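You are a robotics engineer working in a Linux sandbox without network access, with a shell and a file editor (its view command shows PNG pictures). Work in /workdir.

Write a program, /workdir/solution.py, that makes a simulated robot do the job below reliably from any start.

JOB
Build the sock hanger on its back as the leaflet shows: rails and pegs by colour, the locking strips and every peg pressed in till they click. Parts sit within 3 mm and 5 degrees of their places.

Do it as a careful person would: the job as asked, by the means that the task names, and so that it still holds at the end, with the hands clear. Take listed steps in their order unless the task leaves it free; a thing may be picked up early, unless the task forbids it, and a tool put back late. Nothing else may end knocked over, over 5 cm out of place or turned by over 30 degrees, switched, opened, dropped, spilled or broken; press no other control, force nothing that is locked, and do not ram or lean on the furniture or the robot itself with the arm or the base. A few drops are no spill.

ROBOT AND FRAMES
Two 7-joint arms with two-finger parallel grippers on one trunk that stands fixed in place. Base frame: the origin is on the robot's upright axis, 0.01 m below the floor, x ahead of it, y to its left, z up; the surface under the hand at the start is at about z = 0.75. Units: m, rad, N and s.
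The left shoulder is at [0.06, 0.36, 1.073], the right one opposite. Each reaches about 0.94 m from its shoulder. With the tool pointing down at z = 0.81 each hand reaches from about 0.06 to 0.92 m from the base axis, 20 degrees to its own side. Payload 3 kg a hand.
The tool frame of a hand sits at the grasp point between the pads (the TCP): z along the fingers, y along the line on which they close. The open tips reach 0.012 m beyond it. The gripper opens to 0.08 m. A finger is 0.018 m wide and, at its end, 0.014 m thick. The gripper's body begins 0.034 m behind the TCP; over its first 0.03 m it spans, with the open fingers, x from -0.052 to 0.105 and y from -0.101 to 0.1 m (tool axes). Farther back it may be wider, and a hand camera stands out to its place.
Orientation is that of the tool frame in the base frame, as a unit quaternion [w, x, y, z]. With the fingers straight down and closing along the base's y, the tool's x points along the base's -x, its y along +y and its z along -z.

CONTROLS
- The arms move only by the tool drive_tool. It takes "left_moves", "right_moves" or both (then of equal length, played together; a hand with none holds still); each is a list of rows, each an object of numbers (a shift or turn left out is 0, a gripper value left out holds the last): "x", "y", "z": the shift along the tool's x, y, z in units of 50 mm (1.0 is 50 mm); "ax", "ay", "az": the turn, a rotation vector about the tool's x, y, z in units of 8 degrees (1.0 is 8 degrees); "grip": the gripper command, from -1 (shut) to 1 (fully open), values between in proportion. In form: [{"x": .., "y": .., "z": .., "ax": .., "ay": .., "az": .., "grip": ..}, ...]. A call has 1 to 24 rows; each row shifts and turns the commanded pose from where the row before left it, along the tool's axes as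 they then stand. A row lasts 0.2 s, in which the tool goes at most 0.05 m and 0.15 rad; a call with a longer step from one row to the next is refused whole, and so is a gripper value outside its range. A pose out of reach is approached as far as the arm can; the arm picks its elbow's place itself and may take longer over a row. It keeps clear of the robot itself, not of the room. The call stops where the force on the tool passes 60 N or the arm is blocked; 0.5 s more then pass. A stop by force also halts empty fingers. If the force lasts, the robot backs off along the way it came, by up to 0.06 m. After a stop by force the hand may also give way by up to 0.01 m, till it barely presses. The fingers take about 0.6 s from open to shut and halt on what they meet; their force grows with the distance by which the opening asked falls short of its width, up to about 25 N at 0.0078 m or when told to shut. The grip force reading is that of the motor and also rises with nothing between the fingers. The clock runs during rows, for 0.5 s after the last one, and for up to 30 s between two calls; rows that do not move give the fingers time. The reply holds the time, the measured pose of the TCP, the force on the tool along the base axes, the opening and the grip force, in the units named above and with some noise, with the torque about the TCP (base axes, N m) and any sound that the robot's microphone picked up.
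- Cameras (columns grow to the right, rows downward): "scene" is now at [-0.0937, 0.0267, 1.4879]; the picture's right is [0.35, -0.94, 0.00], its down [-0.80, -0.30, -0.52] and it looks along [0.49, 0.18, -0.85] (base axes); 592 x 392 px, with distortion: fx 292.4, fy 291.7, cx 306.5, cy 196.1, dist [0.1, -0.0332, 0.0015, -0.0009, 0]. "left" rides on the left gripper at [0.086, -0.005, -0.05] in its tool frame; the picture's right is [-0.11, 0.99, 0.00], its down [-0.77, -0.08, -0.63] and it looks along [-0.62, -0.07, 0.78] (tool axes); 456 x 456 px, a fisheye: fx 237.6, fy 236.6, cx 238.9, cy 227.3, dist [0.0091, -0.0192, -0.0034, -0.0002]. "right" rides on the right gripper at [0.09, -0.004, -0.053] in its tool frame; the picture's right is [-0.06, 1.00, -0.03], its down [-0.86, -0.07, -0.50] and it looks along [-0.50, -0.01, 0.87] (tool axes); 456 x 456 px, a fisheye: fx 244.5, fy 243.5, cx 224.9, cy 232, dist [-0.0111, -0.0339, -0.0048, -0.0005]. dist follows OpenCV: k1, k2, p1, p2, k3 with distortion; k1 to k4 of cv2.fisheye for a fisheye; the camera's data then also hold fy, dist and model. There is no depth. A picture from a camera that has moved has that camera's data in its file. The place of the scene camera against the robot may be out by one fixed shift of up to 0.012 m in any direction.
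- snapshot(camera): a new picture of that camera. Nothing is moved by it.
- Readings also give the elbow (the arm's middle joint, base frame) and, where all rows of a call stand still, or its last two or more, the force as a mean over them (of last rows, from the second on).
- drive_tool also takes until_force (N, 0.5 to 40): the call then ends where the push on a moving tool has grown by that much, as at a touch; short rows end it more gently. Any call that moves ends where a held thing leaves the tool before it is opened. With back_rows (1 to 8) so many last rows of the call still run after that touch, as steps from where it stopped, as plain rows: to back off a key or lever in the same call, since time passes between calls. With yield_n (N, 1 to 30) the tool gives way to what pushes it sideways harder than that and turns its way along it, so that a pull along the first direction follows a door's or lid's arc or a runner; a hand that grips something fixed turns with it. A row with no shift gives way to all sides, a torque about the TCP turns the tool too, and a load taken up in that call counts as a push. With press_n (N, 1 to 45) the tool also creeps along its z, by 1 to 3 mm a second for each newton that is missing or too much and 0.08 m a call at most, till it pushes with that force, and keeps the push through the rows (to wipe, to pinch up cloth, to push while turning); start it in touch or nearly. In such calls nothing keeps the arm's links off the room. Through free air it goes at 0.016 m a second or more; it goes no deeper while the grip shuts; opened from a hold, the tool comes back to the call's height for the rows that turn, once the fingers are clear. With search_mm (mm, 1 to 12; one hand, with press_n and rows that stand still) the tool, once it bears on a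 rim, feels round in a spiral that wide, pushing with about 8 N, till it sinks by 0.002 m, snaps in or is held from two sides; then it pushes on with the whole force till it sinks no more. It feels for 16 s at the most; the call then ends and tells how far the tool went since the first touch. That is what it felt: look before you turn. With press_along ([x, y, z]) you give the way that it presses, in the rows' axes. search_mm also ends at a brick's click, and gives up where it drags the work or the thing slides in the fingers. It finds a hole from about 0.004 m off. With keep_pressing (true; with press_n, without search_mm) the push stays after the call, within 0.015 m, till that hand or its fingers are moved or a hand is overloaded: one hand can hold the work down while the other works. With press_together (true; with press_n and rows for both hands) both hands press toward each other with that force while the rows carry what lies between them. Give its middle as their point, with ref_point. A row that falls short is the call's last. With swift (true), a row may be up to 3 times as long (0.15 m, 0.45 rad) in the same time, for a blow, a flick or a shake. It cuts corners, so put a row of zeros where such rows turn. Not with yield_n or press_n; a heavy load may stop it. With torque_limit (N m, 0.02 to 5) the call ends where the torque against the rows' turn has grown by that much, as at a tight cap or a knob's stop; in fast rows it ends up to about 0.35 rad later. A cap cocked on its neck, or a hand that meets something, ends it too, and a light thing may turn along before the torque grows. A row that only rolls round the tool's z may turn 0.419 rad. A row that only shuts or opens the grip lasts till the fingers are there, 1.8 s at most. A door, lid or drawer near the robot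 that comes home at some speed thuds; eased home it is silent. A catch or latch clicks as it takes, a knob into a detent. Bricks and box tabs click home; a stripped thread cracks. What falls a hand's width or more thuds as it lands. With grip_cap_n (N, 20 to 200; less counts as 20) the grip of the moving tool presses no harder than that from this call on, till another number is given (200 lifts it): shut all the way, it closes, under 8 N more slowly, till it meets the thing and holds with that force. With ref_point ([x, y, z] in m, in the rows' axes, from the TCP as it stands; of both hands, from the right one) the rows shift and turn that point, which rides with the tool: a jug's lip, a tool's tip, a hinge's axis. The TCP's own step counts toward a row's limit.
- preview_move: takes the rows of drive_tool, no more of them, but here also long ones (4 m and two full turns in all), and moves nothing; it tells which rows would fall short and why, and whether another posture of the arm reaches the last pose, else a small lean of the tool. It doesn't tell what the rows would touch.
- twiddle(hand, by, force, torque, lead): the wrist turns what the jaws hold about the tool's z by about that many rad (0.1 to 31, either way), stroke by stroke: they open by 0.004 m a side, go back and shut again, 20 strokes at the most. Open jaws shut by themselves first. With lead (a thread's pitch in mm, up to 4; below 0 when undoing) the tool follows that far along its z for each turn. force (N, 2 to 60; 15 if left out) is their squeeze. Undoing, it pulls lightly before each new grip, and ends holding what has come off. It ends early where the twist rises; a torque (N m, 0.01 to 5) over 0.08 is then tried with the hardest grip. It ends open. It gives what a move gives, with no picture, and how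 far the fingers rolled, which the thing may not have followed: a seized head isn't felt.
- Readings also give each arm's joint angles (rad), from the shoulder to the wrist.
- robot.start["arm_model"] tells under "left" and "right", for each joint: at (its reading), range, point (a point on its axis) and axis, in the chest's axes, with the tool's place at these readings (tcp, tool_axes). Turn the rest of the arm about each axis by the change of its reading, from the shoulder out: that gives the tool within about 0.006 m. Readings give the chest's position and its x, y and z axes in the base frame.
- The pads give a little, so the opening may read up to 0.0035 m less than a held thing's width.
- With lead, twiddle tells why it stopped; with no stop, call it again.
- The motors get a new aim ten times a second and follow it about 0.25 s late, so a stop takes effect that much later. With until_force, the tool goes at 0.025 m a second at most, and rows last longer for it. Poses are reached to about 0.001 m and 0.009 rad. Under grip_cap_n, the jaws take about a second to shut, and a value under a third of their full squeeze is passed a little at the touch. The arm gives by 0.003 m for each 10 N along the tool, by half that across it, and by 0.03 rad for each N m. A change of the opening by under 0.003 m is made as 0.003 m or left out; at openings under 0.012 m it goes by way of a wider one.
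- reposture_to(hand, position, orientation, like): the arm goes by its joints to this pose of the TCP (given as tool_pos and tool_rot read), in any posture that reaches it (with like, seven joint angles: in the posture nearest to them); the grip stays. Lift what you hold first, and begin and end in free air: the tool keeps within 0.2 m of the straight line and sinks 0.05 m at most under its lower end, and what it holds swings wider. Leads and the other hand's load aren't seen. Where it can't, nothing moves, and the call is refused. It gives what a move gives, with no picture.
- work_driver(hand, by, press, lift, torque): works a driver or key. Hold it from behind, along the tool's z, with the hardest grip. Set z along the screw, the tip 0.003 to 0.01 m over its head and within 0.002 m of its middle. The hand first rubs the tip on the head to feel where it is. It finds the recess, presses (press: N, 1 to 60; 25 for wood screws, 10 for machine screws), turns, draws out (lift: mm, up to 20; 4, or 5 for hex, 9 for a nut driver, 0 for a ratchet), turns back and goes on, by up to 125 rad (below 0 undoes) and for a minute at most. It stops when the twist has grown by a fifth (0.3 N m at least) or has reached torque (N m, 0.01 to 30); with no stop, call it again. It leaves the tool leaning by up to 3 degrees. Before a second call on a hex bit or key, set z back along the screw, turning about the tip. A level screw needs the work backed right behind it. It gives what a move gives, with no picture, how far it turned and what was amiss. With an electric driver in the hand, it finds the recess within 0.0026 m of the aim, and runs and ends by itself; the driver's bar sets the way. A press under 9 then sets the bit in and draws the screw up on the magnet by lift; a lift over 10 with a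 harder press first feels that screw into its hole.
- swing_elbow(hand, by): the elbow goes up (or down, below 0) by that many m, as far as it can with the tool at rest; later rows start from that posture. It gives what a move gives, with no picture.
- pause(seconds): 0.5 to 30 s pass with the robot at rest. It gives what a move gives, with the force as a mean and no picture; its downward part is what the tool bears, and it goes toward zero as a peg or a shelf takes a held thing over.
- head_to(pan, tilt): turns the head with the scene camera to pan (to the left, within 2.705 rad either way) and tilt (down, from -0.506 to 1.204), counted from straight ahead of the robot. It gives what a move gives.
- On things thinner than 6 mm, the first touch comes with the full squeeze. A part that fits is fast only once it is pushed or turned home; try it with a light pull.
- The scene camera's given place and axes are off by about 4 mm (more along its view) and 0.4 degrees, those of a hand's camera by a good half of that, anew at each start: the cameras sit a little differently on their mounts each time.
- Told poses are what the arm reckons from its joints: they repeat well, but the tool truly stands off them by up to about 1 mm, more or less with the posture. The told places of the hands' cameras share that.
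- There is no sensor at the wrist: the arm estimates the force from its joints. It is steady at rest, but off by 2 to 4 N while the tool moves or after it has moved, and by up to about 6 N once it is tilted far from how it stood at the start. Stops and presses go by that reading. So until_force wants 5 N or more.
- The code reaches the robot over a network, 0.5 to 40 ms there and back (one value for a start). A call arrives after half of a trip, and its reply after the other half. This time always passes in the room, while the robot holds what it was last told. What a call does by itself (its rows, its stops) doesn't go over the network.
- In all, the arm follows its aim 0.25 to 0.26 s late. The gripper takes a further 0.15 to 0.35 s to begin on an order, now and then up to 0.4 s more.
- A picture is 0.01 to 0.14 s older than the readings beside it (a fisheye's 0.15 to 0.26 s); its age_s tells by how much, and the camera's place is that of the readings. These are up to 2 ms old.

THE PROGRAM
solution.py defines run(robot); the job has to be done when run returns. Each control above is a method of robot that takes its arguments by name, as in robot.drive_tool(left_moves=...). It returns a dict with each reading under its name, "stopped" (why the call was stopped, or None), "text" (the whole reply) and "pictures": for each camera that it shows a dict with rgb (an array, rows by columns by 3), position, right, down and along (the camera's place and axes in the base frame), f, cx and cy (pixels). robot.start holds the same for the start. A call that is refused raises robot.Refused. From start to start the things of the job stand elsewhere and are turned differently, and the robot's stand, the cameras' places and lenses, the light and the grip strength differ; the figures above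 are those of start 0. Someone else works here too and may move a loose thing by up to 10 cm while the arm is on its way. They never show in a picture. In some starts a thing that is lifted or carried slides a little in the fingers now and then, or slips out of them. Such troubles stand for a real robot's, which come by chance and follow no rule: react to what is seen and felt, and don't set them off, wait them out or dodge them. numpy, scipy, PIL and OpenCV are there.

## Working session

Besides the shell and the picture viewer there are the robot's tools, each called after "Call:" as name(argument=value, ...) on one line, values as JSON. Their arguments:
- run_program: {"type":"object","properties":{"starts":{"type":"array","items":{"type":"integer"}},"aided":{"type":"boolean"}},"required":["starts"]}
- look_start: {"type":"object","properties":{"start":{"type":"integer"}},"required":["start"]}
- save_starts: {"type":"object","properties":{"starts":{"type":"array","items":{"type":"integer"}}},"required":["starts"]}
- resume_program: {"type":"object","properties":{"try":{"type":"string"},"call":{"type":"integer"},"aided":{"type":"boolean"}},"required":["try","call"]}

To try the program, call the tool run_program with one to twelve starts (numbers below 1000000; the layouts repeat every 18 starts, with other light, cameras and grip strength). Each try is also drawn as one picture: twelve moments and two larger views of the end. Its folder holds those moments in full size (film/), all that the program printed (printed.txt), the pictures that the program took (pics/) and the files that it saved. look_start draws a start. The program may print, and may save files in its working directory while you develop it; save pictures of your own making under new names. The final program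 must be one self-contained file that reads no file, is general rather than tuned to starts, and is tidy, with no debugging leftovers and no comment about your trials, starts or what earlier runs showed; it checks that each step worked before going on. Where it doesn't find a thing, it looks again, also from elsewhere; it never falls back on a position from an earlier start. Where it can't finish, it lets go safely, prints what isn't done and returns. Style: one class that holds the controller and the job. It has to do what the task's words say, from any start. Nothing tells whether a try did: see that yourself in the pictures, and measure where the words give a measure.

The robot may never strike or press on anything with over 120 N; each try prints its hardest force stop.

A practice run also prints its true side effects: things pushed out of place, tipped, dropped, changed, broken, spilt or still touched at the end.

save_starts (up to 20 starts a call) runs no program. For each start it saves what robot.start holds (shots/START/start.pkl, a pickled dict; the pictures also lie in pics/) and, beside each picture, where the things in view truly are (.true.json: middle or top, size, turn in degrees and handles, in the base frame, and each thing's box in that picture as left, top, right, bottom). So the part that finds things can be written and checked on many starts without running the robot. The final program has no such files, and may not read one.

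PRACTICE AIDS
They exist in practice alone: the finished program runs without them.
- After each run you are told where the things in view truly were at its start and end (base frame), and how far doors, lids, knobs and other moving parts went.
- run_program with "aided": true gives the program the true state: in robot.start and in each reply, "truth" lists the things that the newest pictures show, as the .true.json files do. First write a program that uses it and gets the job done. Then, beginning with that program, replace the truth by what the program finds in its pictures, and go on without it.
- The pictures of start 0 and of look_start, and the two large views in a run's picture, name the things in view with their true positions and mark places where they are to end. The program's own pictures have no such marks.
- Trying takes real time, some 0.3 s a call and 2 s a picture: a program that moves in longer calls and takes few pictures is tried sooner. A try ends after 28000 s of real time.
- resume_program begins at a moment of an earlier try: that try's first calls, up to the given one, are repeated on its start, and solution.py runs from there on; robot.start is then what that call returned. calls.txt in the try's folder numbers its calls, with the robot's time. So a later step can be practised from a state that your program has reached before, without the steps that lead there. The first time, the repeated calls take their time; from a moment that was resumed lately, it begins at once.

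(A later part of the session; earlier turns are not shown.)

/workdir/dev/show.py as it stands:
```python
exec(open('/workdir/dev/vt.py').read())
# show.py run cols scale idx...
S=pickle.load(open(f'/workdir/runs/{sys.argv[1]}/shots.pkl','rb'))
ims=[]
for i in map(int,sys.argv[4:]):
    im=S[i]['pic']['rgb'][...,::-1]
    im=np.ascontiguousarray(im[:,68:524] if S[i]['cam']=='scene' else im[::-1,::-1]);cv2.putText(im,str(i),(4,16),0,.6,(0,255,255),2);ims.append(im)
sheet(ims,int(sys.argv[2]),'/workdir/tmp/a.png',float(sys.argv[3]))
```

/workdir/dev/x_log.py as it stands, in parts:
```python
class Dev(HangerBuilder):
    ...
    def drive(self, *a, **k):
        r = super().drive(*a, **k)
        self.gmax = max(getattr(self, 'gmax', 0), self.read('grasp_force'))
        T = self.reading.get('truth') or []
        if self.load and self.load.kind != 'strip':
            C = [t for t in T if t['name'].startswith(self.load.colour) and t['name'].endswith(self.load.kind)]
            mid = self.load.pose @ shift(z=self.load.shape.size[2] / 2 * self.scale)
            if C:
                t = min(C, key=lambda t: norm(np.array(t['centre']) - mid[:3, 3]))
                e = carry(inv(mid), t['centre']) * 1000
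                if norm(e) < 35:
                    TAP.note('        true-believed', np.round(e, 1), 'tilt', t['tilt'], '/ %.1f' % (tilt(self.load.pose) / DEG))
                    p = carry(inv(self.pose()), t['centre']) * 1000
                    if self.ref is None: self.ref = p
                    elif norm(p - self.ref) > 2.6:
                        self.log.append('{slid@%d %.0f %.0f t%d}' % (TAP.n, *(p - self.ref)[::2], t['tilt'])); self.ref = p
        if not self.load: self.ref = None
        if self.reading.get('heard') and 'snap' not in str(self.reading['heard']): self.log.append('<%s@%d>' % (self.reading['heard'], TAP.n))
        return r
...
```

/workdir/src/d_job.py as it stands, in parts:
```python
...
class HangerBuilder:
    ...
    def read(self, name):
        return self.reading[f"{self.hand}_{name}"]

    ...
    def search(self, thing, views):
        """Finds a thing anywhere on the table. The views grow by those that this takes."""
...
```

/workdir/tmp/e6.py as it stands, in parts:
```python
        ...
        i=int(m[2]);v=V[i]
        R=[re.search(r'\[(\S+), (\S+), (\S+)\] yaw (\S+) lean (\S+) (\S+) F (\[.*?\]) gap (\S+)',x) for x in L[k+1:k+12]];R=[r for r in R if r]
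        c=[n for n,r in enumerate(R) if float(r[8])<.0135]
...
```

View /workdir/tmp/a.png

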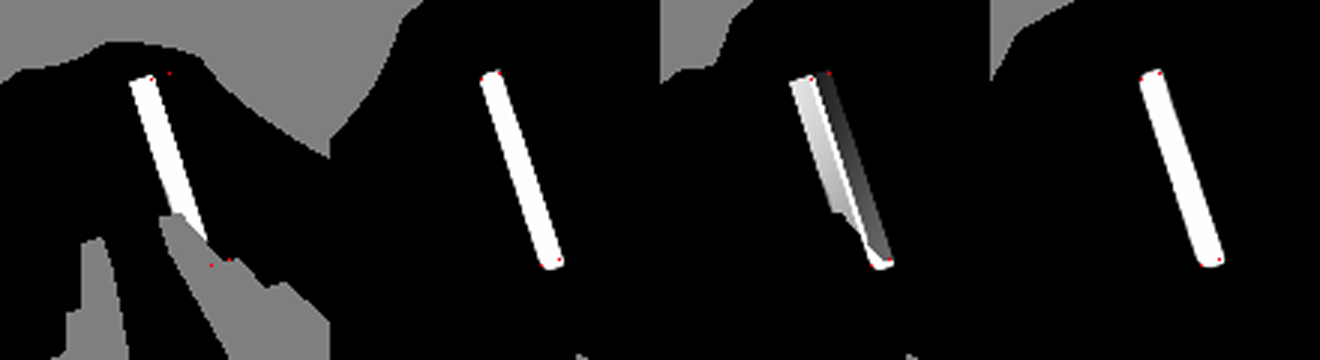

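```bash
cd /workdir && cat > dev/tr.py <<'EOF'
import re,sys
# tr.py run first last  : compact trace between call numbers (first may be a pattern, last a count with +)
L=open(f'/workdir/runs/{sys.argv[1]}/trace.txt').read().split('\n')
a=sys.argv[2]
i=next(k for k,l in enumerate(L) if (l.startswith(a+' ') if a.isdigit() else a in l))
n=int(sys.argv[3]);out=[]
for l in L[i:]:
    if re.match(r'\d',l):
        n-=1
        if n<0: break
    l=re.sub(r" t [\d.]+ "," ",l);l=re.sub(r"\{'until_force': (\d+)\}",r"uf\1",l);l=re.sub(r"STOP stopped in row \d+ \(\w+ hand\): FORCE","STOP",l)
    l=re.sub(r",? ?'stops so far': '[^']*'","",l).replace('{}','').replace('drive ','').replace('(the readings are from after the stop)','').replace('the force on the tool passed its ','')
    l=re.sub(r"\[(-?0\.\d+), (-?0\.\d+), ([01]\.\d+)\] yaw",lambda m:'%.1f %.1f %.1f y'%tuple(float(x)*1e3 for x in m.groups()),l)
    l=re.sub(r"gap (\S+)",lambda m:'g%.1f'%(float(m[1])*1e3) if float(m[1])<1 else m[0],l).replace(',','').replace('lean ','L')
    l=re.sub(' +',' ',l).replace('[ ','[').replace(' ]',']')
    if 'true-believed' in l and out: out[-1]+=' |'+l.replace('true-believed ','').replace('tilt ','t').replace(' / ','/')
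    else: out.append(l)
print('\n'.join(o[:200] for o in out))
EOF
python3 dev/tr.py 020_start48 "== blue peg" 44
```

```text
== blue peg 1
-- take blue peg 1 right 0.41 [0. 0. 55.4 0. 0. 0.] gap 30.7 to blue rail [0. 0. 4.87 0. 0. 0.]
180 l 24 258.7 780.2 1049.1 y 64.6 L1.4 -0.1 F [0.6 -1.5 0.7] g28.9 0.0 
181 l 3 258.9 780.2 1044.5 y 64.6 L0.3 -0.2 F [0.3 -0.7 1.5] g28.9 0.0 
182 r 21 641.6 -330.8 854.8 y 43.4 L0.1 0.2 F [-1.1 0.2 1.6] g30.2 0.0 
183 snapshot right #41 take blue peg 1
 fit wood block 13 v 1 at [710.4 -261.3 743.5] -8.2 d [-0.24 -0.17 0.57 -0.04 -0.05 -0.03] sup 0.76 share 0.89 n 108
184 r 2 640.8 -332.0 844.1 y 42.8 L0.2 0.2 F [-1.1 0.7 0.5] g30.2 0.1 
185 r 1 uf12 641.9 -332.3 806.7 y 43.1 L-0.0 -0.1 F [-0.8 0.7 0.8] g30.2 0.1 
186 r 1 {'grip_cap_n': 25} 641.9 -332.1 806.8 y 43.1 L-0.0 -0.1 F [-0.4 0.8 0.7] g12.7 23.5 
187 r 3 641.8 -332.0 822.5 y 43.1 L-0.1 -0.1 F [-0.4 0.6 -0.5] g12.7 23.0  | [0.3 -0.8 -0.4] t0/0.1
188 r 1 {'grip_cap_n': 200} 641.8 -331.9 822.2 y 43.1 L-0.0 -0.1 F [-0.4 0.6 -0.6] g12.7 23.4  | [0.2 -1. -1.1] t0/0.0
189 r 20 611.8 175.0 861.7 y 19.2 L0.0 0.1 F [-0.3 -0.4 -0.4] g12.7 23.6  | [0.4 -0.8 -0.6] t0/0.3
190 snapshot right #42 line blue peg 1
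 fit blue peg 1 v 1 at [611.4 175. 805.9] 19.0 d [-0.02 -0.7 -0.07 -0.06 -0.02 -0.35] sup 0.43 share 0.63 n 122
 fit blue peg 1 v 1 at [611.3 175. 804.5] 19.1 d [-0.14 -0.67 -1.43 -0.01 3.17 -0.23] sup 0.53 share 0.62 n 98
 fit white frame 7 v 1 at [657.3 51.4 742.5] 19.1 d [-0.16 0.84 0.49 0.31 -0.02 0.1] sup 0.82 share 0.87 n 690
 fit blue rail 1 v 1 at [619.2 159. 752.1] 19.1 d [0.14 -0.08 -0.1 -0. 0.04 -0.09] sup 0.93 share 0.97 n 106
 hold changed [-0.02 -0.7 -0.07 -0.06 -0.02 -0.35]
191 r 6 620.1 158.6 826.6 y 19.5 L-0.1 0.7 F [-0.9 0.2 0.3] g12.7 23.2  | [0.1 -0.6 -0.5] t1/0.8
192 r 1 uf7 620.0 159.1 812.4 y 19.5 L0.2 0.1 F [-0.4 -0.9 0.0] g12.7 23.3 STOP  | [1.1 -0.6 -0.3] t0/0.3
193 r 2 620.4 159.3 812.5 y 19.3 L0.5 0.6 F [-1.6 -1.7 3.0] g12.7 23.1  | [0.8 -0.7 -0.4] t1/0.9
194 r 2 620.2 159.6 812.4 y 18.9 L-0.1 0.4 F [-1.3 -1.1 7.2] g12.7 22.9  | [0.8 -0.9 -0.3] t0/0.5
195 r 2 620.4 159.5 812.4 y 19.5 L0.2 0.4 F [-2.2 -2.0 10.3] g12.7 23.1  | [0.7 -0.8 -0.3] t1/0.6
196 r 2 620.3 159.4 812.3 y 19.5 L0.3 0.3 F [-1.8 -1.2 14.0] g12.7 23.7  | [0.8 -0.8 -0.2] t0/0.5
197 r 2 620.4 159.4 812.3 y 19.5 L0.3 0.2 F [-2.8 -1.8 17.4] g12.7 23.3  | [0.7 -0.8 -0.2] t0/0.4
198 r 3 620.4 159.5 812.4 y 19.3 L0.2 0.5 F [-1.0 -1.5 0.6] g12.7 23.3  | [0.7 -0.8 -0.3] t1/0.7
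 pushed blue peg 1 -0.4 False
199 r 3 620.2 158.9 829.6 y 19.3 L0.2 0.4 F [0.2 0.1 -0.1] g12.7 23.4  | [1.1 -0.3 -0.5] t1/0.6
200 r 7 562.1 159.1 863.4 y 19.3 L0.1 0.5 F [-1.4 -0.2 0.5] g12.7 23.6  | [1.1 -0.5 -0.3] t1/0.6
201 snapshot right #43 line blue peg 1
 fit blue peg 1 v 1 at [561.4 159.2 807.6] 19.3 d [0.04 0.16 0.03 -0.11 0.02 0.21] sup 0.21 share 0.50 n 100
 fit blue peg 1 v 1 at [563.3 159.9 806.6] 19.0 d [2.14 0.19 -1.01 -0.05 -2.21 -0.05] sup 0.49 share 0.55 n 101
 fit white frame 7 v 1 at [657.4 51.6 742.1] 19.1 d [0.17 0.17 -0.39 -0.2 0.03 0.] sup 0.85 share 0.89 n 636
 fit blue rail 1 v 1 at [618.9 159.2 751.3] 19.0 d [-0.33 0.15 -0.04 -0. -0.01 -0.02] sup 0.91 share 0.96 n 71
 hold changed [2.14 0.19 -1.01 -0.05 -2.21 -0.05]
202 r 7 568.1 141.1 827.0 y 19.1 L0.1 2.5 F [0.1 -0.7 -0.2] g12.7 23.1  | [-0.1 -1.4 0.2] t3/0.5
203 r 1 uf7 567.0 141.1 822.0 y 19.0 L0.1 2.8 F [-0.3 -0.7 0.6] g12.7 23.1 STOP  | [0.1 -1.4 0.2] t3/0.7
204 r 2 568.2 141.4 821.9 y 19.5 L0.4 2.8 F [-1.5 -0.2 6.4] g12.7 23.7  | [0.1 -0.8 0.3] t3/0.8
205 r 2 567.9 141.7 821.9 y 19.6 L-0.2 2.5 F [-1.9 -1.0 9.7] g12.7 23.3  | [0.2 -1. 0.3] t3/0.4
206 r 2 568.3 141.8 821.8 y 19.3 L0.0 2.8 F [-0.9 -0.9 12.1] g12.7 23.3  | [-0.1 -1. 0.4] t3/0.7
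207 r 2 568.5 141.6 821.5 y 19.4 L0.2 2.6 F [-2.1 -0.1 16.5] g12.7 23.5  | [-0.3 -0.8 0.7] t4/0.6
208 r 2 568.7 141.7 821.4 y 19.4 L0.2 2.4 F [-1.4 -0.1 19.4] g12.7 23.4  | [-0.6 -0.8 0.8] t4/0.3
209 r 2 568.4 141.8 821.4 y 19.3 L0.1 2.2 F [0.8 -0.1 21.6] g12.7 23.2  | [-0.4 -1. 0.8] t4/0.1
210 r 2 568.8 141.7 821.3 y 19.4 L0.2 2.5 F [0.3 0.4 26.8] g12.7 23.1  | [-0.7 -0.8 0.9] t4/0.5
211 r 2 568.5 142.0 821.2 y 19.3 L-0.0 2.4 F [3.0 0.9 29.7] g12.7 23.8  | [-0.5 -1.1 1.] t4/0.4
212 r 2 564.8 138.0 807.0 y 19.4 L-0.1 3.6 F [0.9 1.4 10.9] g13.0 23.9  | [-1.7 -0.7 15.1] t3/1.5
213 r 2 566.6 139.6 806.6 y 19.4 L-0.3 3.4 F [-5.4 -5.9 18.4] g12.7 23.2  | [-1.4 -0.4 15.5] t3/1.4
214 r 2 568.7 142.3 806.7 y 19.4 L0.1 2.5 F [-5.6 -6.0 22.0] g12.7 23.8  | [-2.8 -0.7 15.5] t3/0.5
215 r 2 568.6 142.2 806.7 y 19.5 L0.3 2.3 F [-4.7 -5.0 26.7] g12.7 23.4  | [-2.7 -0.6 15.5] t2/0.3
216 r 2 568.7 142.4 806.6 y 19.5 L-0.0 2.5 F [-3.0 -3.3 29.1] g12.7 23.6  | [-1.9 -1.1 15.6] t3/0.4
217 r 2 568.8 142.1 806.6 y 19.0 L0.3 2.4 F [0.7 -0.7 30.9] g12.7 22.7  | [-1.9 -0.8 15.6] t3/0.4
218 r 2 568.6 142.2 806.6 y 19.5 L0.2 2.3 F [1.4 0.7 34.7] g12.7 23.6  | [-2.7 -0.6 15.6] t2/0.2
219 r 2 568.7 142.1 806.6 y 19.0 L0.2 2.5 F [2.2 2.1 37.6] g12.7 23.5  | [-2.7 -0.5 15.6] t3/0.5
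220 r 2 568.6 142.1 806.5 y 19.5 L0.2 2.8 F [2.5 1.5 42.6] g12.7 23.3  | [-2.6 -0.5 15.6] t3/0.7
221 r 2 568.2 141.9 806.5 y 19.5 L0.2 2.4 F [1.7 1.9 45.5] g12.7 23.3  | [-2.2 -0.5 15.7] t3/0.3
222 r 2 567.8 141.9 806.5 y 19.5 L-0.0 2.5 F [2.0 1.9 49.9] g12.7 23.2  | [-1.8 -0.6 15.7] t3/0.4
223 r 6 567.9 141.7 806.9 y 19.6 L-0.0 2.7 F [-1.7 0.1 2.4] g12.7 22.9  | [-2.1 -1.3 15.2] t3/0.6
 pushed blue peg 1 -6.7 False
```

```bash
cd /workdir && python3 dev/tr.py 020_start51 "== yellow peg" 44
```

```text
== yellow peg 5
-- take yellow peg 5 left 0.02 [0. 0. 52.24 0. 0. 180.] gap 29.8 to yellow rail [51.04 0. 4.51 0. 0. 0.]
251 l 18 606.5 -142.0 847.5 y -44.3 L0.0 -0.0 F [-2.4 -0.5 -0.7] g29.8 0.0 
252 snapshot left #47 take yellow peg 5
 fit wood block 10 v 1 at [591.7 -69.9 739.2] 11.3 d [0.23 -0.04 -0.1 0.07 0. -0.01] sup 1.00 share 1.00 n 91
253 l 2 605.8 -141.2 836.4 y -44.3 L0.2 -0.2 F [-2.8 -0.9 -0.5] g29.8 0.2 
254 l 1 uf12 605.7 -142.1 798.3 y -44.3 L-0.2 0.2 F [-1.7 1.3 0.2] g29.8 0.1 
255 l 1 {'grip_cap_n': 25} 605.4 -141.7 798.4 y -44.3 L-0.2 0.2 F [-1.6 1.0 0.3] g11.8 21.2 
256 l 3 605.2 -141.6 814.0 y -44.3 L-0.2 0.2 F [-4.7 0.8 0.3] g11.8 21.6  | [-0.5 0. -1.6] t0/0.0
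257 l 1 {'grip_cap_n': 200} 605.1 -141.6 813.8 y -44.3 L-0.2 0.2 F [-4.7 0.8 0.2] g11.8 21.8  | [-0.5 -0.1 -1.4] t0/0.0
258 l 18 650.9 318.3 853.8 y 2.6 L-0.3 0.0 F [-2.3 -0.5 -0.2] g11.8 21.5  | [-0.6 0.6 -1.4] t0/0.2
259 snapshot left #48 line yellow peg 5
 fit yellow peg 1 v 1 at [651.5 318.1 801.4] -176.7 d [-0. 0.36 -0.03 0.37 0. 0.65] sup 0.27 share 0.70 n 96
 fit yellow peg 1 v 1 at [652.3 318.1 799.7] -177.2 d [-0.84 0.38 -1.8 0.14 -3.09 0.21] sup 0.62 share 0.86 n 122
 fit white frame 10 v 1 at [602.9 262.8 738.2] 2.6 d [-0.36 0. 0.19 -0.09 -0.05 0.07] sup 0.80 share 0.84 n 635
 fit yellow rail 1 v 1 at [600.4 297.8 746.5] 2.7 d [0.24 -0.18 -0.13 -0. 0.03 0.07] sup 0.87 share 0.94 n 107
 hold changed [-0.84 0.38 -1.8 0.14 -3.09 0.21]
260 l 7 646.7 299.5 817.9 y 2.8 L-0.1 -3.2 F [-1.4 -0.8 1.1] g11.8 21.5  | [1.9 -0.4 1.1] t3/0.3
261 l 1 uf7 647.2 300.5 803.7 y 2.2 L-0.2 -3.2 F [-2.0 -2.2 1.9] g11.8 21.7  | [2.5 0.6 0.3] t3/0.3
262 l 2 647.5 300.6 803.7 y 2.6 L-0.4 -3.5 F [-2.5 -0.1 6.8] g11.8 21.9  | [1.9 0.6 0.3] t4/0.7
263 l 2 647.9 300.0 803.6 y 2.8 L0.0 -3.0 F [-1.2 0.8 10.3] g11.8 21.6  | [2.1 0.2 0.4] t3/0.2
264 l 2 647.9 300.1 803.6 y 2.3 L-0.5 -3.1 F [-3.0 -0.9 15.8] g11.8 21.7  | [2.1 0.1 0.4] t3/0.5
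265 l 2 648.0 300.0 803.7 y 2.2 L-0.6 -2.9 F [-2.7 -1.2 2.3] g11.8 21.5  | [2.1 -0.1 0.4] t3/0.5
 pushed yellow peg 5 -1.5 False
266 l 3 647.6 300.3 820.2 y 2.2 L-0.6 -2.7 F [-1.6 0.4 -1.3] g11.8 21.5  | [1.7 0.2 0.9] t3/0.6
267 l 7 595.0 315.1 854.8 y 2.6 L-0.2 -3.4 F [-3.4 -2.2 0.5] g11.8 22.1  | [2.3 0.2 0.2] t3/0.6
268 snapshot left #49 line yellow peg 5
 fit yellow peg 1 v 1 at [599.6 315.1 800.8] -177.4 d [0.05 0.17 -0.05 0.12 0.02 -0.24] sup 0.48 share 0.75 n 122
 fit yellow peg 1 v 1 at [598.5 315. 801.3] -177.6 d [1.11 0.17 0.48 0.14 0.39 -0.4] sup 0.48 share 0.75 n 122
 fit white frame 10 v 1 at [602.1 262.5 738.2] 2.7 d [-0.76 -0.2 0. 0.04 0.1 0.1] sup 0.86 share 0.88 n 711
 fit yellow rail 1 v 1 at [599.5 297.1 746.4] 2.7 d [-0.1 -0.44 -0.09 0. 0.04 -0.16] sup 1.00 share 1.00 n 105
 hold changed [0.05 0.17 -0.05 0.12 0.02 -0.24]
269 l 7 595.7 297.0 817.7 y 2.6 L0.0 -3.2 F [-2.5 -0.2 -0.5] g11.8 21.7  | [1.9 0.1 0.4] t3/0.3
270 l 1 uf7 595.8 296.8 810.0 y 2.5 L-0.1 -2.8 F [-2.5 -1.6 -1.3] g11.8 22.0 STOP  | [1.8 -0.2 1.1] t3/0.2
271 l 2 594.9 297.1 807.6 y 2.9 L-0.3 -3.1 F [-1.6 -0.2 0.0] g11.8 21.9  | [2. 0.1 0.5] t3/0.4
272 l 2 595.1 297.1 805.1 y 2.9 L-0.3 -3.1 F [-2.6 -1.6 0.3] g11.8 21.8  | [2.2 0.1 1.] t3/0.4
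273 l 2 596.1 297.5 803.2 y 2.9 L0.2 -2.9 F [-3.1 2.0 2.4] g11.8 21.6  | [0.2 0.7 0.9] t1/0.1
274 l 2 595.7 297.5 803.2 y 2.4 L-0.2 -3.2 F [-1.7 3.8 7.4] g11.8 22.1  | [-0.1 0.6 0.9] t1/0.4
275 l 2 595.8 297.3 803.1 y 2.8 L-0.2 -3.2 F [-1.7 2.5 12.6] g11.8 21.6  | [-0. 0.4 1.] t1/0.4
276 l 2 595.9 297.2 803.0 y 2.9 L-0.2 -3.1 F [-3.4 2.9 17.1] g11.8 21.9  | [0.1 0.3 1.1] t1/0.3
277 l 2 595.7 296.8 803.2 y 2.8 L-0.2 -3.0 F [-3.4 0.3 0.1] g11.8 22.3  | [0.8 -0.1 0.9] t1/0.2
 pushed yellow peg 5 -1.7 False
278 l 3 595.4 297.0 820.2 y 2.9 L-0.2 -3.1 F [-2.3 -0.2 -2.6] g11.8 21.8  | [0.5 0.1 0.9] t1/0.3
279 l 7 542.7 313.6 854.2 y 2.8 L-0.4 -3.1 F [-2.5 -1.0 -1.5] g11.8 21.9  | [-0.1 0.6 0.9] t1/0.5
280 snapshot left #50 line yellow peg 5
 fit yellow peg 1 v 1 at [547. 313.6 800.2] -177.6 d [-0.01 -0.21 0.02 -0.24 -0. -0.26] sup 0.00 share 0.53 n 122
 fit yellow peg 1 v 1 at [541. 313.2 802.3] -177.0 d [5.99 -0.13 2.17 -0.1 -4.96 0.32] sup 0.41 share 0.62 n 122
 fit white frame 10 v 1 at [601. 262.9 737.9] 3.1 d [-1.08 0.38 -0.29 -0.08 -0.02 0.37] sup 0.86 share 0.88 n 610
 fit yellow rail 1 v 1 at [598.6 297.5 746.1] 2.9 d [0.4 0.04 0. -0. 0.04 -0.09] sup 1.00 share 1.00 n 79
 hold changed [5.99 -0.13 2.17 -0.1 -4.96 0.32]
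281 l 7 545.6 294.4 815.3 y 2.9 L-0.1 -8.1 F [-0.8 -0.3 0.2] g11.8 21.8  | [-2.8 -0.3 -0.4] t6/0.3
282 l 1 uf7 546.0 294.5 811.3 y 2.9 L-0.1 -8.1 F [-1.7 -1.1 0.9] g11.8 21.7 STOP  | [-2.4 -0.2 -0.4] t6/0.3
283 l 2 545.5 295.1 811.3 y 2.5 L-0.8 -8.0 F [-1.7 -1.6 3.4] g11.8 21.7  | [-2.9 0.2 -0.4] t6/0.7
284 l 2 545.3 294.7 811.2 y 3.0 L-0.2 -8.1 F [-1.7 -0.6 10.1] g11.8 21.8  | [-3. -0. -0.3] t6/0.4
285 l 2 545.2 294.6 811.4 y 2.5 L0.0 -8.1 F [-2.8 -0.4 14.8] g11.8 21.8  | [-3.1 -0.1 -0.5] t6/0.3
286 l 2 545.4 295.1 811.3 y 2.5 L-0.4 -7.9 F [-4.3 -0.9 21.6] g11.8 21.9  | [-3. 0.3 -0.4] t6/0.4
287 l 2 545.4 294.8 811.3 y 2.5 L-0.3 -8.0 F [-3.7 0.5 25.2] g11.8 21.7  | [-3. 0. -0.4] t6/0.3
288 l 2 545.4 294.8 811.2 y 3.0 L-0.2 -8.0 F [-6.0 -1.0 29.6] g11.8 21.2  | [-3. 0.1 -0.3] t6/0.3
289 l 2 545.1 295.1 810.7 y 2.6 L-0.5 -8.1 F [-6.4 1.8 35.4] g11.8 21.6  | [-3.2 0.3 -0.8] t7/0.6
290 l 2 545.3 294.7 809.8 y 2.6 L-0.1 -7.9 F [-6.3 0.6 40.4] g11.8 21.9  | [-3.1 -0. 0.1] t7/0.1
291 l 2 544.7 295.0 808.9 y 2.5 L-0.3 -8.1 F [-8.0 -0.7 44.2] g11.8 22.2  | [-2.6 0.2 1.] t7/0.4
292 l 2 544.6 294.6 805.7 y 2.5 L-0.3 -7.6 F [-10.7 -0.3 42.4] g11.8 21.2  | [-2.9 -0.2 4.2] t8/0.4
293 l 2 544.7 294.7 804.8 y 2.9 L-0.4 -7.9 F [-9.7 -1.8 46.3] g11.8 21.7  | [-2.7 -0.1 5.1] t8/0.4
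294 l 4 543.7 295.3 804.9 y 2.9 L-0.5 -7.6 F [-3.3 -3.4 -0.1] g11.8 21.6  | [-2.8 0.5 6.] t7/0.6
 pushed yellow peg 5 2.6 False
```

```bash
cd /workdir && cat > dev/gs.py <<'EOF'
import re,sys,numpy as np,collections
for run in sys.argv[1:]:
    G=collections.defaultdict(list);kind='';F=[];S=[]
    for l in open(f'/workdir/runs/{run}/trace.txt'):
        if l.startswith('=='): kind=l.split()[2]
        m=re.search(r'drive (\w) .*\[\S+, \S+, (\S+)\] yaw.* F \[\S+, \S+, (\S+)\] gap (\S+) (\S+)',l)
        if m:
            if float(m[5])>8: G[kind[0]+m[1]].append(float(m[5]))
            if 'snap' in l: S.append('%s%.0f@%.1f'%('S' if kind=='strip' else '',F[-1][1],(F[-1][0]-float(m[2]))*1e3))
            F.append((float(m[2]),float(m[3])))
    print(run,{k:round(np.median(v)) for k,v in G.items()},*S)
EOF
python3 dev/gs.py 015_start31 015_start35 020_start36 020_start38 020_start44 020_start48 020_start51 020_start52; python3 dev/tr.py 020_start44 488 14;  python3 dev/tr.py 020_start44 540 12
```

```text
015_start31 {'rl': 65, 'sl': 65, 'pl': 65, 'pr': 65} S0@9.0 S9@0.7 16@1.8 11@2.0 25@6.3 11@1.4 14@1.8 14@2.5 7@2.3 14@1.9 11@1.4 11@1.9 12@1.5 31@6.3
015_start35 {'rl': 64, 'sl': 64, 'pl': 64, 'pr': 64} S28@1.3 S21@0.5 19@2.0 26@6.2 33@6.9 36@7.7 34@7.1 24@3.6 18@2.0 25@3.6 24@3.9 20@0.7 24@4.1 23@2.1
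020_start36 {'rl': 28}
020_start38 {'rl': 24, 'sl': 24, 'pl': 24, 'pr': 24} S-2@6.8 S-3@10.6 9@1.7 14@2.6 16@1.9 15@1.4 16@2.9 25@6.8 13@1.8 15@3.0 13@2.1 11@2.3 19@2.1 15@1.9
020_start44 {'rl': 65, 'sl': 65, 'pr': 65} S10@0.5 S7@0.3 33@3.7 27@3.6 28@3.9 24@4.0 31@4.0 31@3.5 28@3.6 19@3.6 21@3.4 45@7.1 20@3.7
020_start48 {'rl': 32, 'sl': 32, 'pr': 23, 'pl': 25} S15@0.9 S12@1.0
020_start51 {'rl': 35, 'sl': 35, 'pl': 22} S1@9.2 S-1@9.6 26@3.5 30@3.5 23@3.0
020_start52 {'rl': 56, 'sl': 56, 'pl': 56} S-1@10.0 S11@0.6 30@4.0 36@4.7 30@4.1 34@3.5 29@4.0 30@3.6
488 r 2 533.3 35.7 812.5 y -11.8 L-0.3 -1.9 F [1.7 -0.2 14.7] g11.8 65.2  | [-3.1 -1. 0.4] t2/0.5
489 r 2 533.5 35.7 812.4 y -11.8 L-0.3 -1.6 F [2.9 0.0 18.4] g11.8 65.0  | [-3.3 -1. 0.5] t2/0.7
490 r 2 533.4 35.8 812.3 y -11.8 L-0.2 -1.7 F [3.3 -0.7 22.8] g11.8 64.8  | [-3.2 -1.1 0.6] t2/0.6
491 r 2 533.2 35.7 812.2 y -11.8 L-0.0 -2.1 F [4.8 0.1 27.7] g11.8 65.2  | [-3.1 -1.1 0.7] t2/0.5
492 r 2 533.4 36.0 812.0 y -11.4 L-0.3 -1.9 F [5.4 -0.3 31.7] g11.8 65.4  | [-3.2 -1.3 0.9] t2/0.5
493 r 2 533.4 35.9 811.8 y -12.1 L-0.0 -1.8 F [5.9 0.0 34.9] g11.8 65.2  | [-3.2 -1.3 1.1] t2/0.6
494 r 2 533.2 35.8 811.7 y -11.7 L0.1 -1.9 F [7.9 2.0 38.8] g11.8 65.3  | [-3.1 -1.2 1.2] t2/0.7
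495 r 2 533.5 36.1 811.5 y -11.8 L-0.4 -1.7 F [7.5 0.5 42.6] g11.8 64.7  | [-2.2 -1.2 1.4] t2/0.7
496 r 2 533.3 36.0 811.4 y -11.8 L-0.3 -1.8 F [7.8 2.0 45.1] g11.8 64.7  | [-3.1 -1.3 1.5] t2/0.6
497 r 2 529.7 33.7 804.3 y -11.5 L-0.2 -1.2 F [-0.5 0.6 4.9] g11.8 65.0 STOP stopped in row 2 (right hand): limit at 92 N {'heard': 'snap'} | [-2.4 -0.9 1.6] t1/1.2
498 r 4 535.2 38.5 824.2 y -11.7 L1.0 -2.0 F [0.7 1.2 -2.0] g11.8 64.6  | [-2.1 -1. 1.7] t2/1.5
 pushed pink peg 3 16.3 True
499 r 1 535.5 37.6 824.5 y -11.7 L1.0 -2.0 F [0.9 1.3 -0.7] g19.8 0.0 
500 r 5 532.8 37.9 875.0 y -11.7 L1.0 -2.0 F [0.4 1.8 -0.3] g19.8 0.1 
== pink peg 2
-- take pink peg 2 right 0.10 [0. 0. 52.65 0. 0. 0.] gap 29.9 to pink rail [51.56 0. 4.56 0. 0. 0.]
501 r 16 486.1 -376.0 850.2 y 9.9 L-0.0 -0.1 F [1.0 1.3 0.7] g29.8 0.0 
540 r 3 530.2 -434.0 814.7 y -55.4 L0.5 0.1 F [0.9 1.8 -0.4] g11.8 26.8 
541 r 1 {'grip_cap_n': 200} 530.2 -434.0 814.7 y -55.4 L0.5 0.1 F [0.7 1.9 0.0] g11.8 65.1 
542 r 20 639.8 38.5 852.5 y -11.9 L0.1 0.6 F [-0.4 2.4 0.8] g10.9 64.8 
543 snapshot right #72 line pink peg 5
 fit pink peg 1 v 1 at [639.7 38.9 799.6] 167.9 d [0. -0.97 -0. 0.06 -0. -0.39] sup 0.00 share 0.26 n 96
 fit pink peg 1 v 1 at [640.4 38.8 793.4] 168.2 d [-0.75 -1.03 -6.23 -0.25 6.21 -0.15] sup 0.08 share 0.41 n 118
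 fit white frame 18 v 1 at [563.3 -75.7 738.9] -13.0 d [-1.96 -1.03 0.04 0. -0.01 -1.34] sup 0.00 share 0.04 n 327
-- search white frame
544 r 11 574.0 -70.1 961.2 y 29.7 L0.1 0.2 F [0.3 0.2 0.2] g10.9 64.7 
545 snapshot right #73 line pink peg 5
546 snapshot scene #74 line pink peg 5
 fit white frame 18 v 2 at [563.5 -43.4 739.5] -7.7 d [-0.53 0.54 -0.34 -0.06 -0.1 -0.17] sup 0.79 share 0.84 n 834
 hold changed [-0.75 -1.03 -6.23 -0.25 6.21 -0.15]
547 r 11 637.4 56.2 835.0 y -8.2 L0.3 6.5 F [-2.1 0.0 18.7] g10.9 64.8 
548 r 1 uf7 637.2 55.8 835.3 y -8.2 L0.1 7.0 F [1.2 1.2 3.1] g10.9 64.8 STOP 
549 r 2 635.4 55.1 835.2 y -8.0 L0.5 6.4 F [3.0 2.2 6.6] g10.9 65.0 
550 r 2 634.5 54.7 835.1 y -8.2 L0.4 6.8 F [3.2 2.3 9.5] g10.9 64.8 
551 r 2 634.4 55.0 835.0 y -7.9 L0.2 6.7 F [2.9 2.2 14.4] g10.9 64.3 
```

```bash
cd /workdir && python3 dev/show.py 020_start44 4 0.9 70 71 72 73; python3 dev/tr.py 020_start44 531 9
```

```text
531 r 2 589.1 28.9 804.9 y -12.1 L0.2 4.5 F [2.9 2.0 18.9] g11.8 64.9 {'heard': 'snap'} | [-1.6 -1.3 0.1] t1/0.4
532 r 2 588.4 28.9 805.2 y -11.9 L0.1 4.4 F [-0.1 0.8 4.5] g11.8 65.3  | [-1. -1.1 -0.2] t1/0.2
 pushed pink peg 2 -0.4 True
533 r 1 588.4 29.0 804.1 y -11.9 L0.1 4.4 F [-0.3 1.4 0.9] g19.8 0.0 
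534 r 5 591.3 28.1 853.5 y -11.9 L0.1 4.4 F [1.7 0.5 1.5] g19.8 0.1 
== pink peg 5
-- take pink peg 5 right 0.16 [0. 0. 52.65 0. 0. 180.] gap 29.9 to pink rail [51.56 0. 4.56 0. 0. 0.]
535 r 17 529.5 -434.8 849.9 y -55.5 L-0.3 -0.0 F [-0.1 0.7 0.6] g29.8 0.0 
536 snapshot right #71 take pink peg 5
 fit wood block 2 v 1 at [542.4 -360.7 740.1] -9.2 d [0.52 0.1 0.14 0.11 0.01 -0.05] sup 1.00 share 1.00 n 111
537 r 2 529.9 -433.9 837.2 y -54.9 L0.3 0.2 F [1.2 1.0 0.9] g29.8 0.1 
538 r 1 uf12 530.9 -433.7 799.6 y -54.9 L0.4 0.1 F [0.7 1.7 0.6] g29.8 0.0 
539 r 1 {'grip_cap_n': 25} 530.4 -433.6 799.7 y -55.4 L0.5 0.1 F [0.6 1.2 0.5] g11.8 26.7 
```

View /workdir/tmp/a.png

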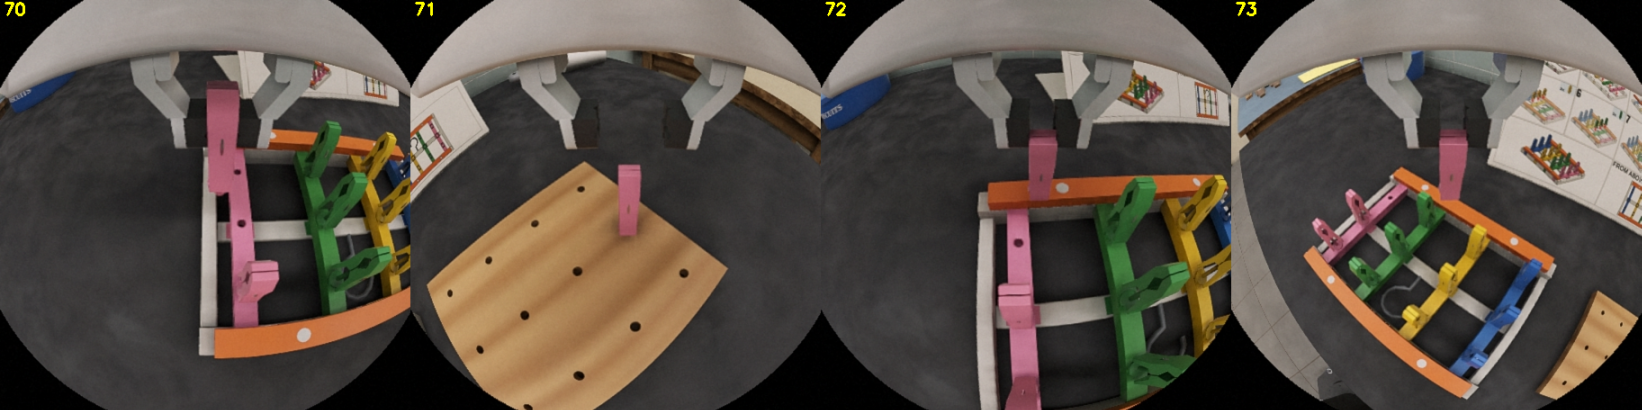

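```bash
cd /workdir && python3 dev/tr.py 020_start36 "== yellow rail" 33 | grep -v "^[0-9]* snap"; python3 dev/tr.py 020_start48 "== blue rail" 33 | grep -v "^[0-9]* snap"
```

```text
== yellow rail
-- take yellow rail left 0.09 [0. 0. 15.19 0. 0. 0.] gap 35.0 to white frame [0. 38.3 8.51 0. 0. 0.]
49 l 9 416.9 619.2 814.3 y 5.4 L-0.3 0.1 F [0.5 -2.2 -0.2] g35.0 0.1 
 fit yellow rail 1 v 1 at [415.1 620.3 749.8] 5.4 d [-0.82 -0.25 0.19 0.01 0.16 0.05] sup 0.76 share 0.93 n 161
51 l 2 415.0 620.8 803.0 y 5.4 L0.3 -0.2 F [0.2 -1.5 -0.5] g35.0 0.0 
52 l 1 uf12 414.3 620.2 764.5 y 5.3 L-0.2 0.2 F [0.5 -0.9 -1.4] g35.0 0.0 
53 l 1 {'grip_cap_n': 200} 414.4 620.1 765.1 y 5.3 L-0.3 0.2 F [1.0 -1.4 0.2] g16.3 27.5 
54 l 3 414.4 619.9 780.2 y 5.3 L-0.3 0.2 F [-0.9 -0.9 -0.1] g16.3 28.3  | [0.9 -0.2 -0.2] t0/0.1
55 l 13 434.3 309.2 822.6 y 13.9 L0.1 0.2 F [1.6 -1.2 1.5] g16.3 28.2  | [1.1 0.1 -0.6] t0/0.5
 fit yellow rail 1 v 1 at [434.7 309.9 807.2] 13.9 d [-0.14 0.34 -0.12 0.04 -0.07 -0.08] sup 0.68 share 0.88 n 143
 fit yellow rail 1 v 1 at [434.6 309.9 807.1] 13.9 d [-0.25 0.33 -0.28 0.02 0.1 -0.09] sup 0.67 share 0.88 n 144
 fit white frame 1 v 1 at [444. 271.9 748.9] 14.0 d [-0.22 0.17 -0.5 -0.14 0.04 -0.] sup 0.83 share 0.90 n 280
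 hold changed [-0.14 0.34 -0.12 0.04 -0.07 -0.08]
57 l 6 434.2 308.5 791.8 y 13.9 L-0.8 -0.1 F [0.8 -0.4 -0.4] g16.3 28.0  | [1.2 -0.4 0.3] t1/0.6
58 l 1 uf7 434.9 307.8 781.0 y 13.9 L-0.4 -0.3 F [-0.9 -1.1 0.8] g16.4 27.8 STOP  | [1.4 -0.8 0.1] t4/0.5
59 l 2 434.9 308.0 780.9 y 13.8 L-0.6 -0.2 F [0.1 -1.4 7.8] g16.4 28.0  | [1.6 0. 0.2] t4/0.4
60 l 2 434.9 308.0 780.9 y 13.8 L-0.6 -0.0 F [-0.2 -4.3 13.8] g16.4 28.4  | [1.7 0. 0.2] t4/0.3
61 l 2 434.9 308.0 780.8 y 14.0 L-0.4 0.2 F [1.2 -2.2 19.0] g16.4 27.7  | [1.7 -0. 0.3] t4/0.1
62 l 2 434.9 308.0 781.2 y 14.0 L-0.5 0.5 F [-0.3 -2.2 1.7] g16.4 27.7  | [0.8 0.2 -0.] t4/0.3
 pushed yellow rail 8.5 False
63 l 3 435.6 309.2 790.8 y 14.1 L-0.3 0.2 F [-0.1 -1.1 -0.4] g16.4 27.5  | [1. -0.1 0.3] t4/0.1
64 l 1 uf7 435.9 308.6 780.7 y 14.0 L-0.6 0.1 F [-0.9 -2.3 1.4] g16.5 28.1 STOP  | [1.5 -0.6 0.4] t4/0.2
65 l 2 436.4 308.8 780.7 y 14.0 L-0.5 0.1 F [-1.8 -2.4 4.5] g16.4 27.8  | [1. -0.7 0.4] t4/0.2
66 l 2 436.5 309.0 780.7 y 13.9 L-0.6 0.1 F [-3.8 -4.0 14.5] g16.4 27.8  | [0.9 -0.8 0.4] t4/0.2
67 l 1 436.5 309.1 780.8 y 13.8 L-0.6 0.2 F [-0.4 -1.3 3.5] g16.4 27.8  | [0.8 -0.9 0.3] t4/0.2
 pushed yellow rail 8.1 False
68 l 4 432.4 308.3 793.3 y 14.1 L-0.5 0.5 F [1.6 -2.3 4.6] g16.5 28.1  | [1.2 -0.2 -0.1] t3/0.3
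69 l 1 uf7 432.9 308.2 780.6 y 14.0 L-0.5 0.4 F [-1.0 -0.3 3.2] g16.6 28.3 STOP  | [0.5 -0.9 0.5] t4/0.2
70 l 2 432.8 308.1 780.6 y 14.0 L-0.5 0.1 F [1.6 -0.1 5.8] g16.6 28.4  | [0.5 -0.9 0.5] t4/0.2
71 l 2 432.8 308.0 780.6 y 14.0 L-0.3 0.0 F [-0.6 0.4 13.2] g16.6 27.7  | [0.6 -0.8 0.5] t4/0.2
72 l 2 432.8 308.1 780.5 y 13.9 L-0.8 -0.2 F [1.6 -1.4 19.9] g16.6 28.0  | [0.5 -0.8 0.6] t4/0.6
73 l 2 432.6 308.0 780.6 y 13.7 L-0.7 -0.3 F [0.4 -1.8 0.8] g16.6 27.7  | [0.7 -0.8 0.5] t4/0.6
 pushed yellow rail 7.9 False
74 l 4 433.2 310.0 792.0 y 13.9 L-0.5 -0.1 F [-0.5 -0.9 -0.4] g16.6 28.1  | [1.1 -0.9 0.1] t4/0.3
75 l 1 uf7 434.7 309.4 772.2 y 14.0 L-0.6 -0.3 F [0.7 -0.9 0.6] g16.6 27.7 STOP  | [0.8 -0.2 1.9] t1/0.5
76 l 2 434.4 309.7 772.1 y 13.9 L-0.8 -0.1 F [0.3 -1.1 3.5] g16.6 27.5  | [1. -0.5 2.] t1/0.6
77 l 2 434.4 309.6 771.9 y 13.9 L-0.3 0.2 F [-0.6 -1.5 13.5] g16.6 28.3  | [1.1 -0.5 1.2] t0/0.1
78 l 2 434.4 309.7 771.9 y 13.9 L-0.5 0.1 F [1.6 -2.5 18.2] g16.6 28.3  | [1. -0.6 1.2] t0/0.2
79 l 2 433.4 309.8 772.3 y 14.0 L-0.3 0.3 F [0.3 0.0 1.5] g16.6 28.0  | [1. -0.7 1.8] t0/0.1
 pushed yellow rail -0.4 False
80 l 1 433.7 309.9 772.3 y 14.0 L-0.3 0.3 F [0.5 0.0 0.8] g24.6 0.2 
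81 l 5 434.0 310.6 821.9 y 14.0 L-0.3 0.4 F [1.1 -1.0 0.4] g24.6 0.0 
== blue rail
-- take blue rail left 1.64 [0. 0. 17.82 0. 0. 0.] gap 34.9 to white frame [0. 114.32 8.47 0. 0. 0.]
89 l 11 654.6 238.7 811.1 y 15.1 L0.1 -0.0 F [-0.6 -0.9 1.8] g35.3 0.1 
 fit blue rail 1 v 1 at [654.3 237.9 742.7] 15.0 d [0. 0.23 -0.46 -0. 0.03 -0.11] sup 0.94 share 0.98 n 162
91 l 2 654.6 237.1 798.0 y 14.9 L0.1 -0.4 F [1.3 0.6 1.6] g35.3 0.0 
92 l 1 uf12 654.0 238.4 760.8 y 15.1 L0.1 0.2 F [0.8 -0.9 0.9] g35.3 0.0 
93 l 1 {'grip_cap_n': 200} 653.9 238.4 760.7 y 15.1 L0.1 0.2 F [0.6 -0.9 0.8] g16.1 31.5 
94 l 3 653.9 237.8 776.5 y 15.1 L0.1 0.2 F [1.7 -1.3 1.0] g16.1 32.2  | [-0.1 0.7 0.3] t0/0.1
95 l 8 620.4 154.9 818.6 y 18.9 L0.1 -0.2 F [0.3 -0.7 1.7] g16.1 32.1  | [0.2 0.5 0.2] t0/0.5
 fit blue rail 1 v 1 at [620.8 155.1 800.6] 18.9 d [-0.05 0.62 -0.04 -0.05 0. 0.01] sup 0.77 share 0.87 n 140
 fit blue rail 1 v 1 at [621. 155.2 800.3] 18.9 d [0.24 0.61 -0.28 -0.05 -0. 0.01] sup 0.87 share 0.90 n 140
 fit white frame 3 v 1 at [658.7 46. 742.2] 18.8 d [0.28 0.22 0.16 0.04 -0.17 -0.07] sup 0.78 share 0.82 n 371
 hold changed [-0.05 0.62 -0.04 -0.05 0. 0.01]
97 l 6 622.1 154.1 788.0 y 18.9 L0.2 0.1 F [0.9 1.0 3.3] g16.1 31.9  | [0.6 -0.5 0.8] t0/0.2
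98 l 1 uf7 621.9 153.8 776.3 y 18.9 L0.3 -0.3 F [1.5 -0.5 1.4] g16.1 32.0 STOP  | [0.8 -0.3 0.5] t4/0.6
99 l 2 622.1 153.8 776.2 y 18.9 L0.3 -0.2 F [2.5 0.1 4.4] g16.1 31.6  | [0.6 -0.2 0.6] t4/0.5
100 l 2 622.0 153.8 776.2 y 18.8 L0.3 -0.1 F [0.2 1.1 10.6] g16.1 32.4  | [0.7 -0.2 0.6] t4/0.4
101 l 2 622.0 153.8 776.2 y 18.9 L0.2 -0.2 F [0.7 2.2 15.6] g16.1 31.9  | [0.7 -0.2 0.6] t4/0.4
102 l 2 621.7 153.7 776.3 y 18.8 L0.4 0.1 F [1.7 -0.9 1.9] g16.1 32.0  | [0.1 0.1 0.5] t4/0.3
 pushed blue rail 7.2 False
103 l 4 623.9 154.6 787.8 y 18.9 L0.4 0.1 F [1.2 -2.1 1.1] g16.1 31.5  | [-0. 0.3 1.] t4/0.3
104 l 1 uf7 623.7 154.2 776.1 y 18.8 L0.4 0.1 F [1.4 -1.2 1.8] g16.1 32.1 STOP  | [-0. -0.4 0.7] t4/0.3
105 l 2 622.9 154.4 776.2 y 18.9 L0.3 -0.1 F [2.7 -1.7 5.2] g16.1 32.3  | [1. 0.1 0.6] t4/0.4
106 l 2 623.9 154.2 776.0 y 18.8 L0.2 -0.4 F [-2.0 -0.8 11.9] g16.1 32.4  | [0.6 -0.6 0.8] t4/0.7
107 l 2 623.9 154.2 776.0 y 18.9 L0.2 -0.3 F [-1.0 -0.5 14.7] g16.1 32.5  | [0.7 -0.6 0.8] t4/0.5
108 l 2 623.8 154.4 776.0 y 18.8 L0.2 -0.4 F [1.7 -0.9 1.5] g16.1 31.7  | [-0.3 -0.5 0.8] t4/0.7
 pushed blue rail 6.9 False
109 l 4 619.4 152.9 789.0 y 18.8 L0.2 0.4 F [0.6 0.1 4.1] g16.1 31.8  | [0.4 -0.2 0.8] t3/0.2
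110 l 1 uf7 619.9 153.6 775.5 y 19.2 L0.3 -0.4 F [1.9 0.3 0.6] g16.1 31.6 STOP  | [-0.1 0.3 1.3] t4/0.7
111 l 2 620.2 153.3 775.5 y 18.9 L0.3 -0.4 F [1.9 0.7 7.5] g16.1 32.4  | [-0.6 -0.3 1.3] t4/0.7
112 l 2 620.3 153.2 775.4 y 18.8 L0.2 -0.4 F [-0.6 1.9 11.3] g16.1 32.1  | [0.3 -0.5 1.4] t4/0.7
113 l 2 620.3 153.2 775.4 y 18.8 L0.2 -0.3 F [-0.2 2.9 14.8] g16.1 31.8  | [0.3 -0.5 1.4] t4/0.5
114 l 2 620.2 153.2 775.4 y 18.8 L0.2 -0.3 F [0.9 0.6 1.9] g16.1 32.3  | [-0.6 -0.2 1.4] t4/0.5
 pushed blue rail 6.3 False
115 l 4 620.6 155.1 788.1 y 18.8 L0.2 -0.4 F [1.5 -0.3 1.5] g16.1 32.5  | [0. -0.3 1.7] t4/0.7
116 l 1 uf7 621.6 155.0 768.1 y 18.6 L0.3 -0.4 F [-0.4 -1.8 3.9] g16.2 31.9  | [0. -0.2 1.7] t0/0.7
117 l 2 621.5 155.0 767.6 y 18.8 L0.3 -0.4 F [0.0 -1.4 8.7] g16.1 32.5  | [0.1 -0.2 1.2] t0/0.7
118 l 2 621.7 155.1 767.6 y 18.9 L0.5 0.0 F [-2.4 -0.5 13.5] g16.2 31.8  | [-0. -0.3 1.2] t0/0.4
119 l 2 621.7 155.1 767.6 y 18.9 L0.5 0.2 F [-0.7 -1.9 16.9] g16.1 32.0  | [0. -0.3 1.2] t0/0.4
120 l 2 621.5 154.8 767.8 y 19.1 L0.4 0.2 F [0.8 -1.1 3.1] g16.1 31.8  | [0.3 -0.1 2.] t0/0.3
 pushed blue rail -1.3 False
121 l 1 620.9 155.6 767.6 y 19.1 L0.8 0.8 F [-1.1 -0.8 4.3] g25.1 0.1 
```

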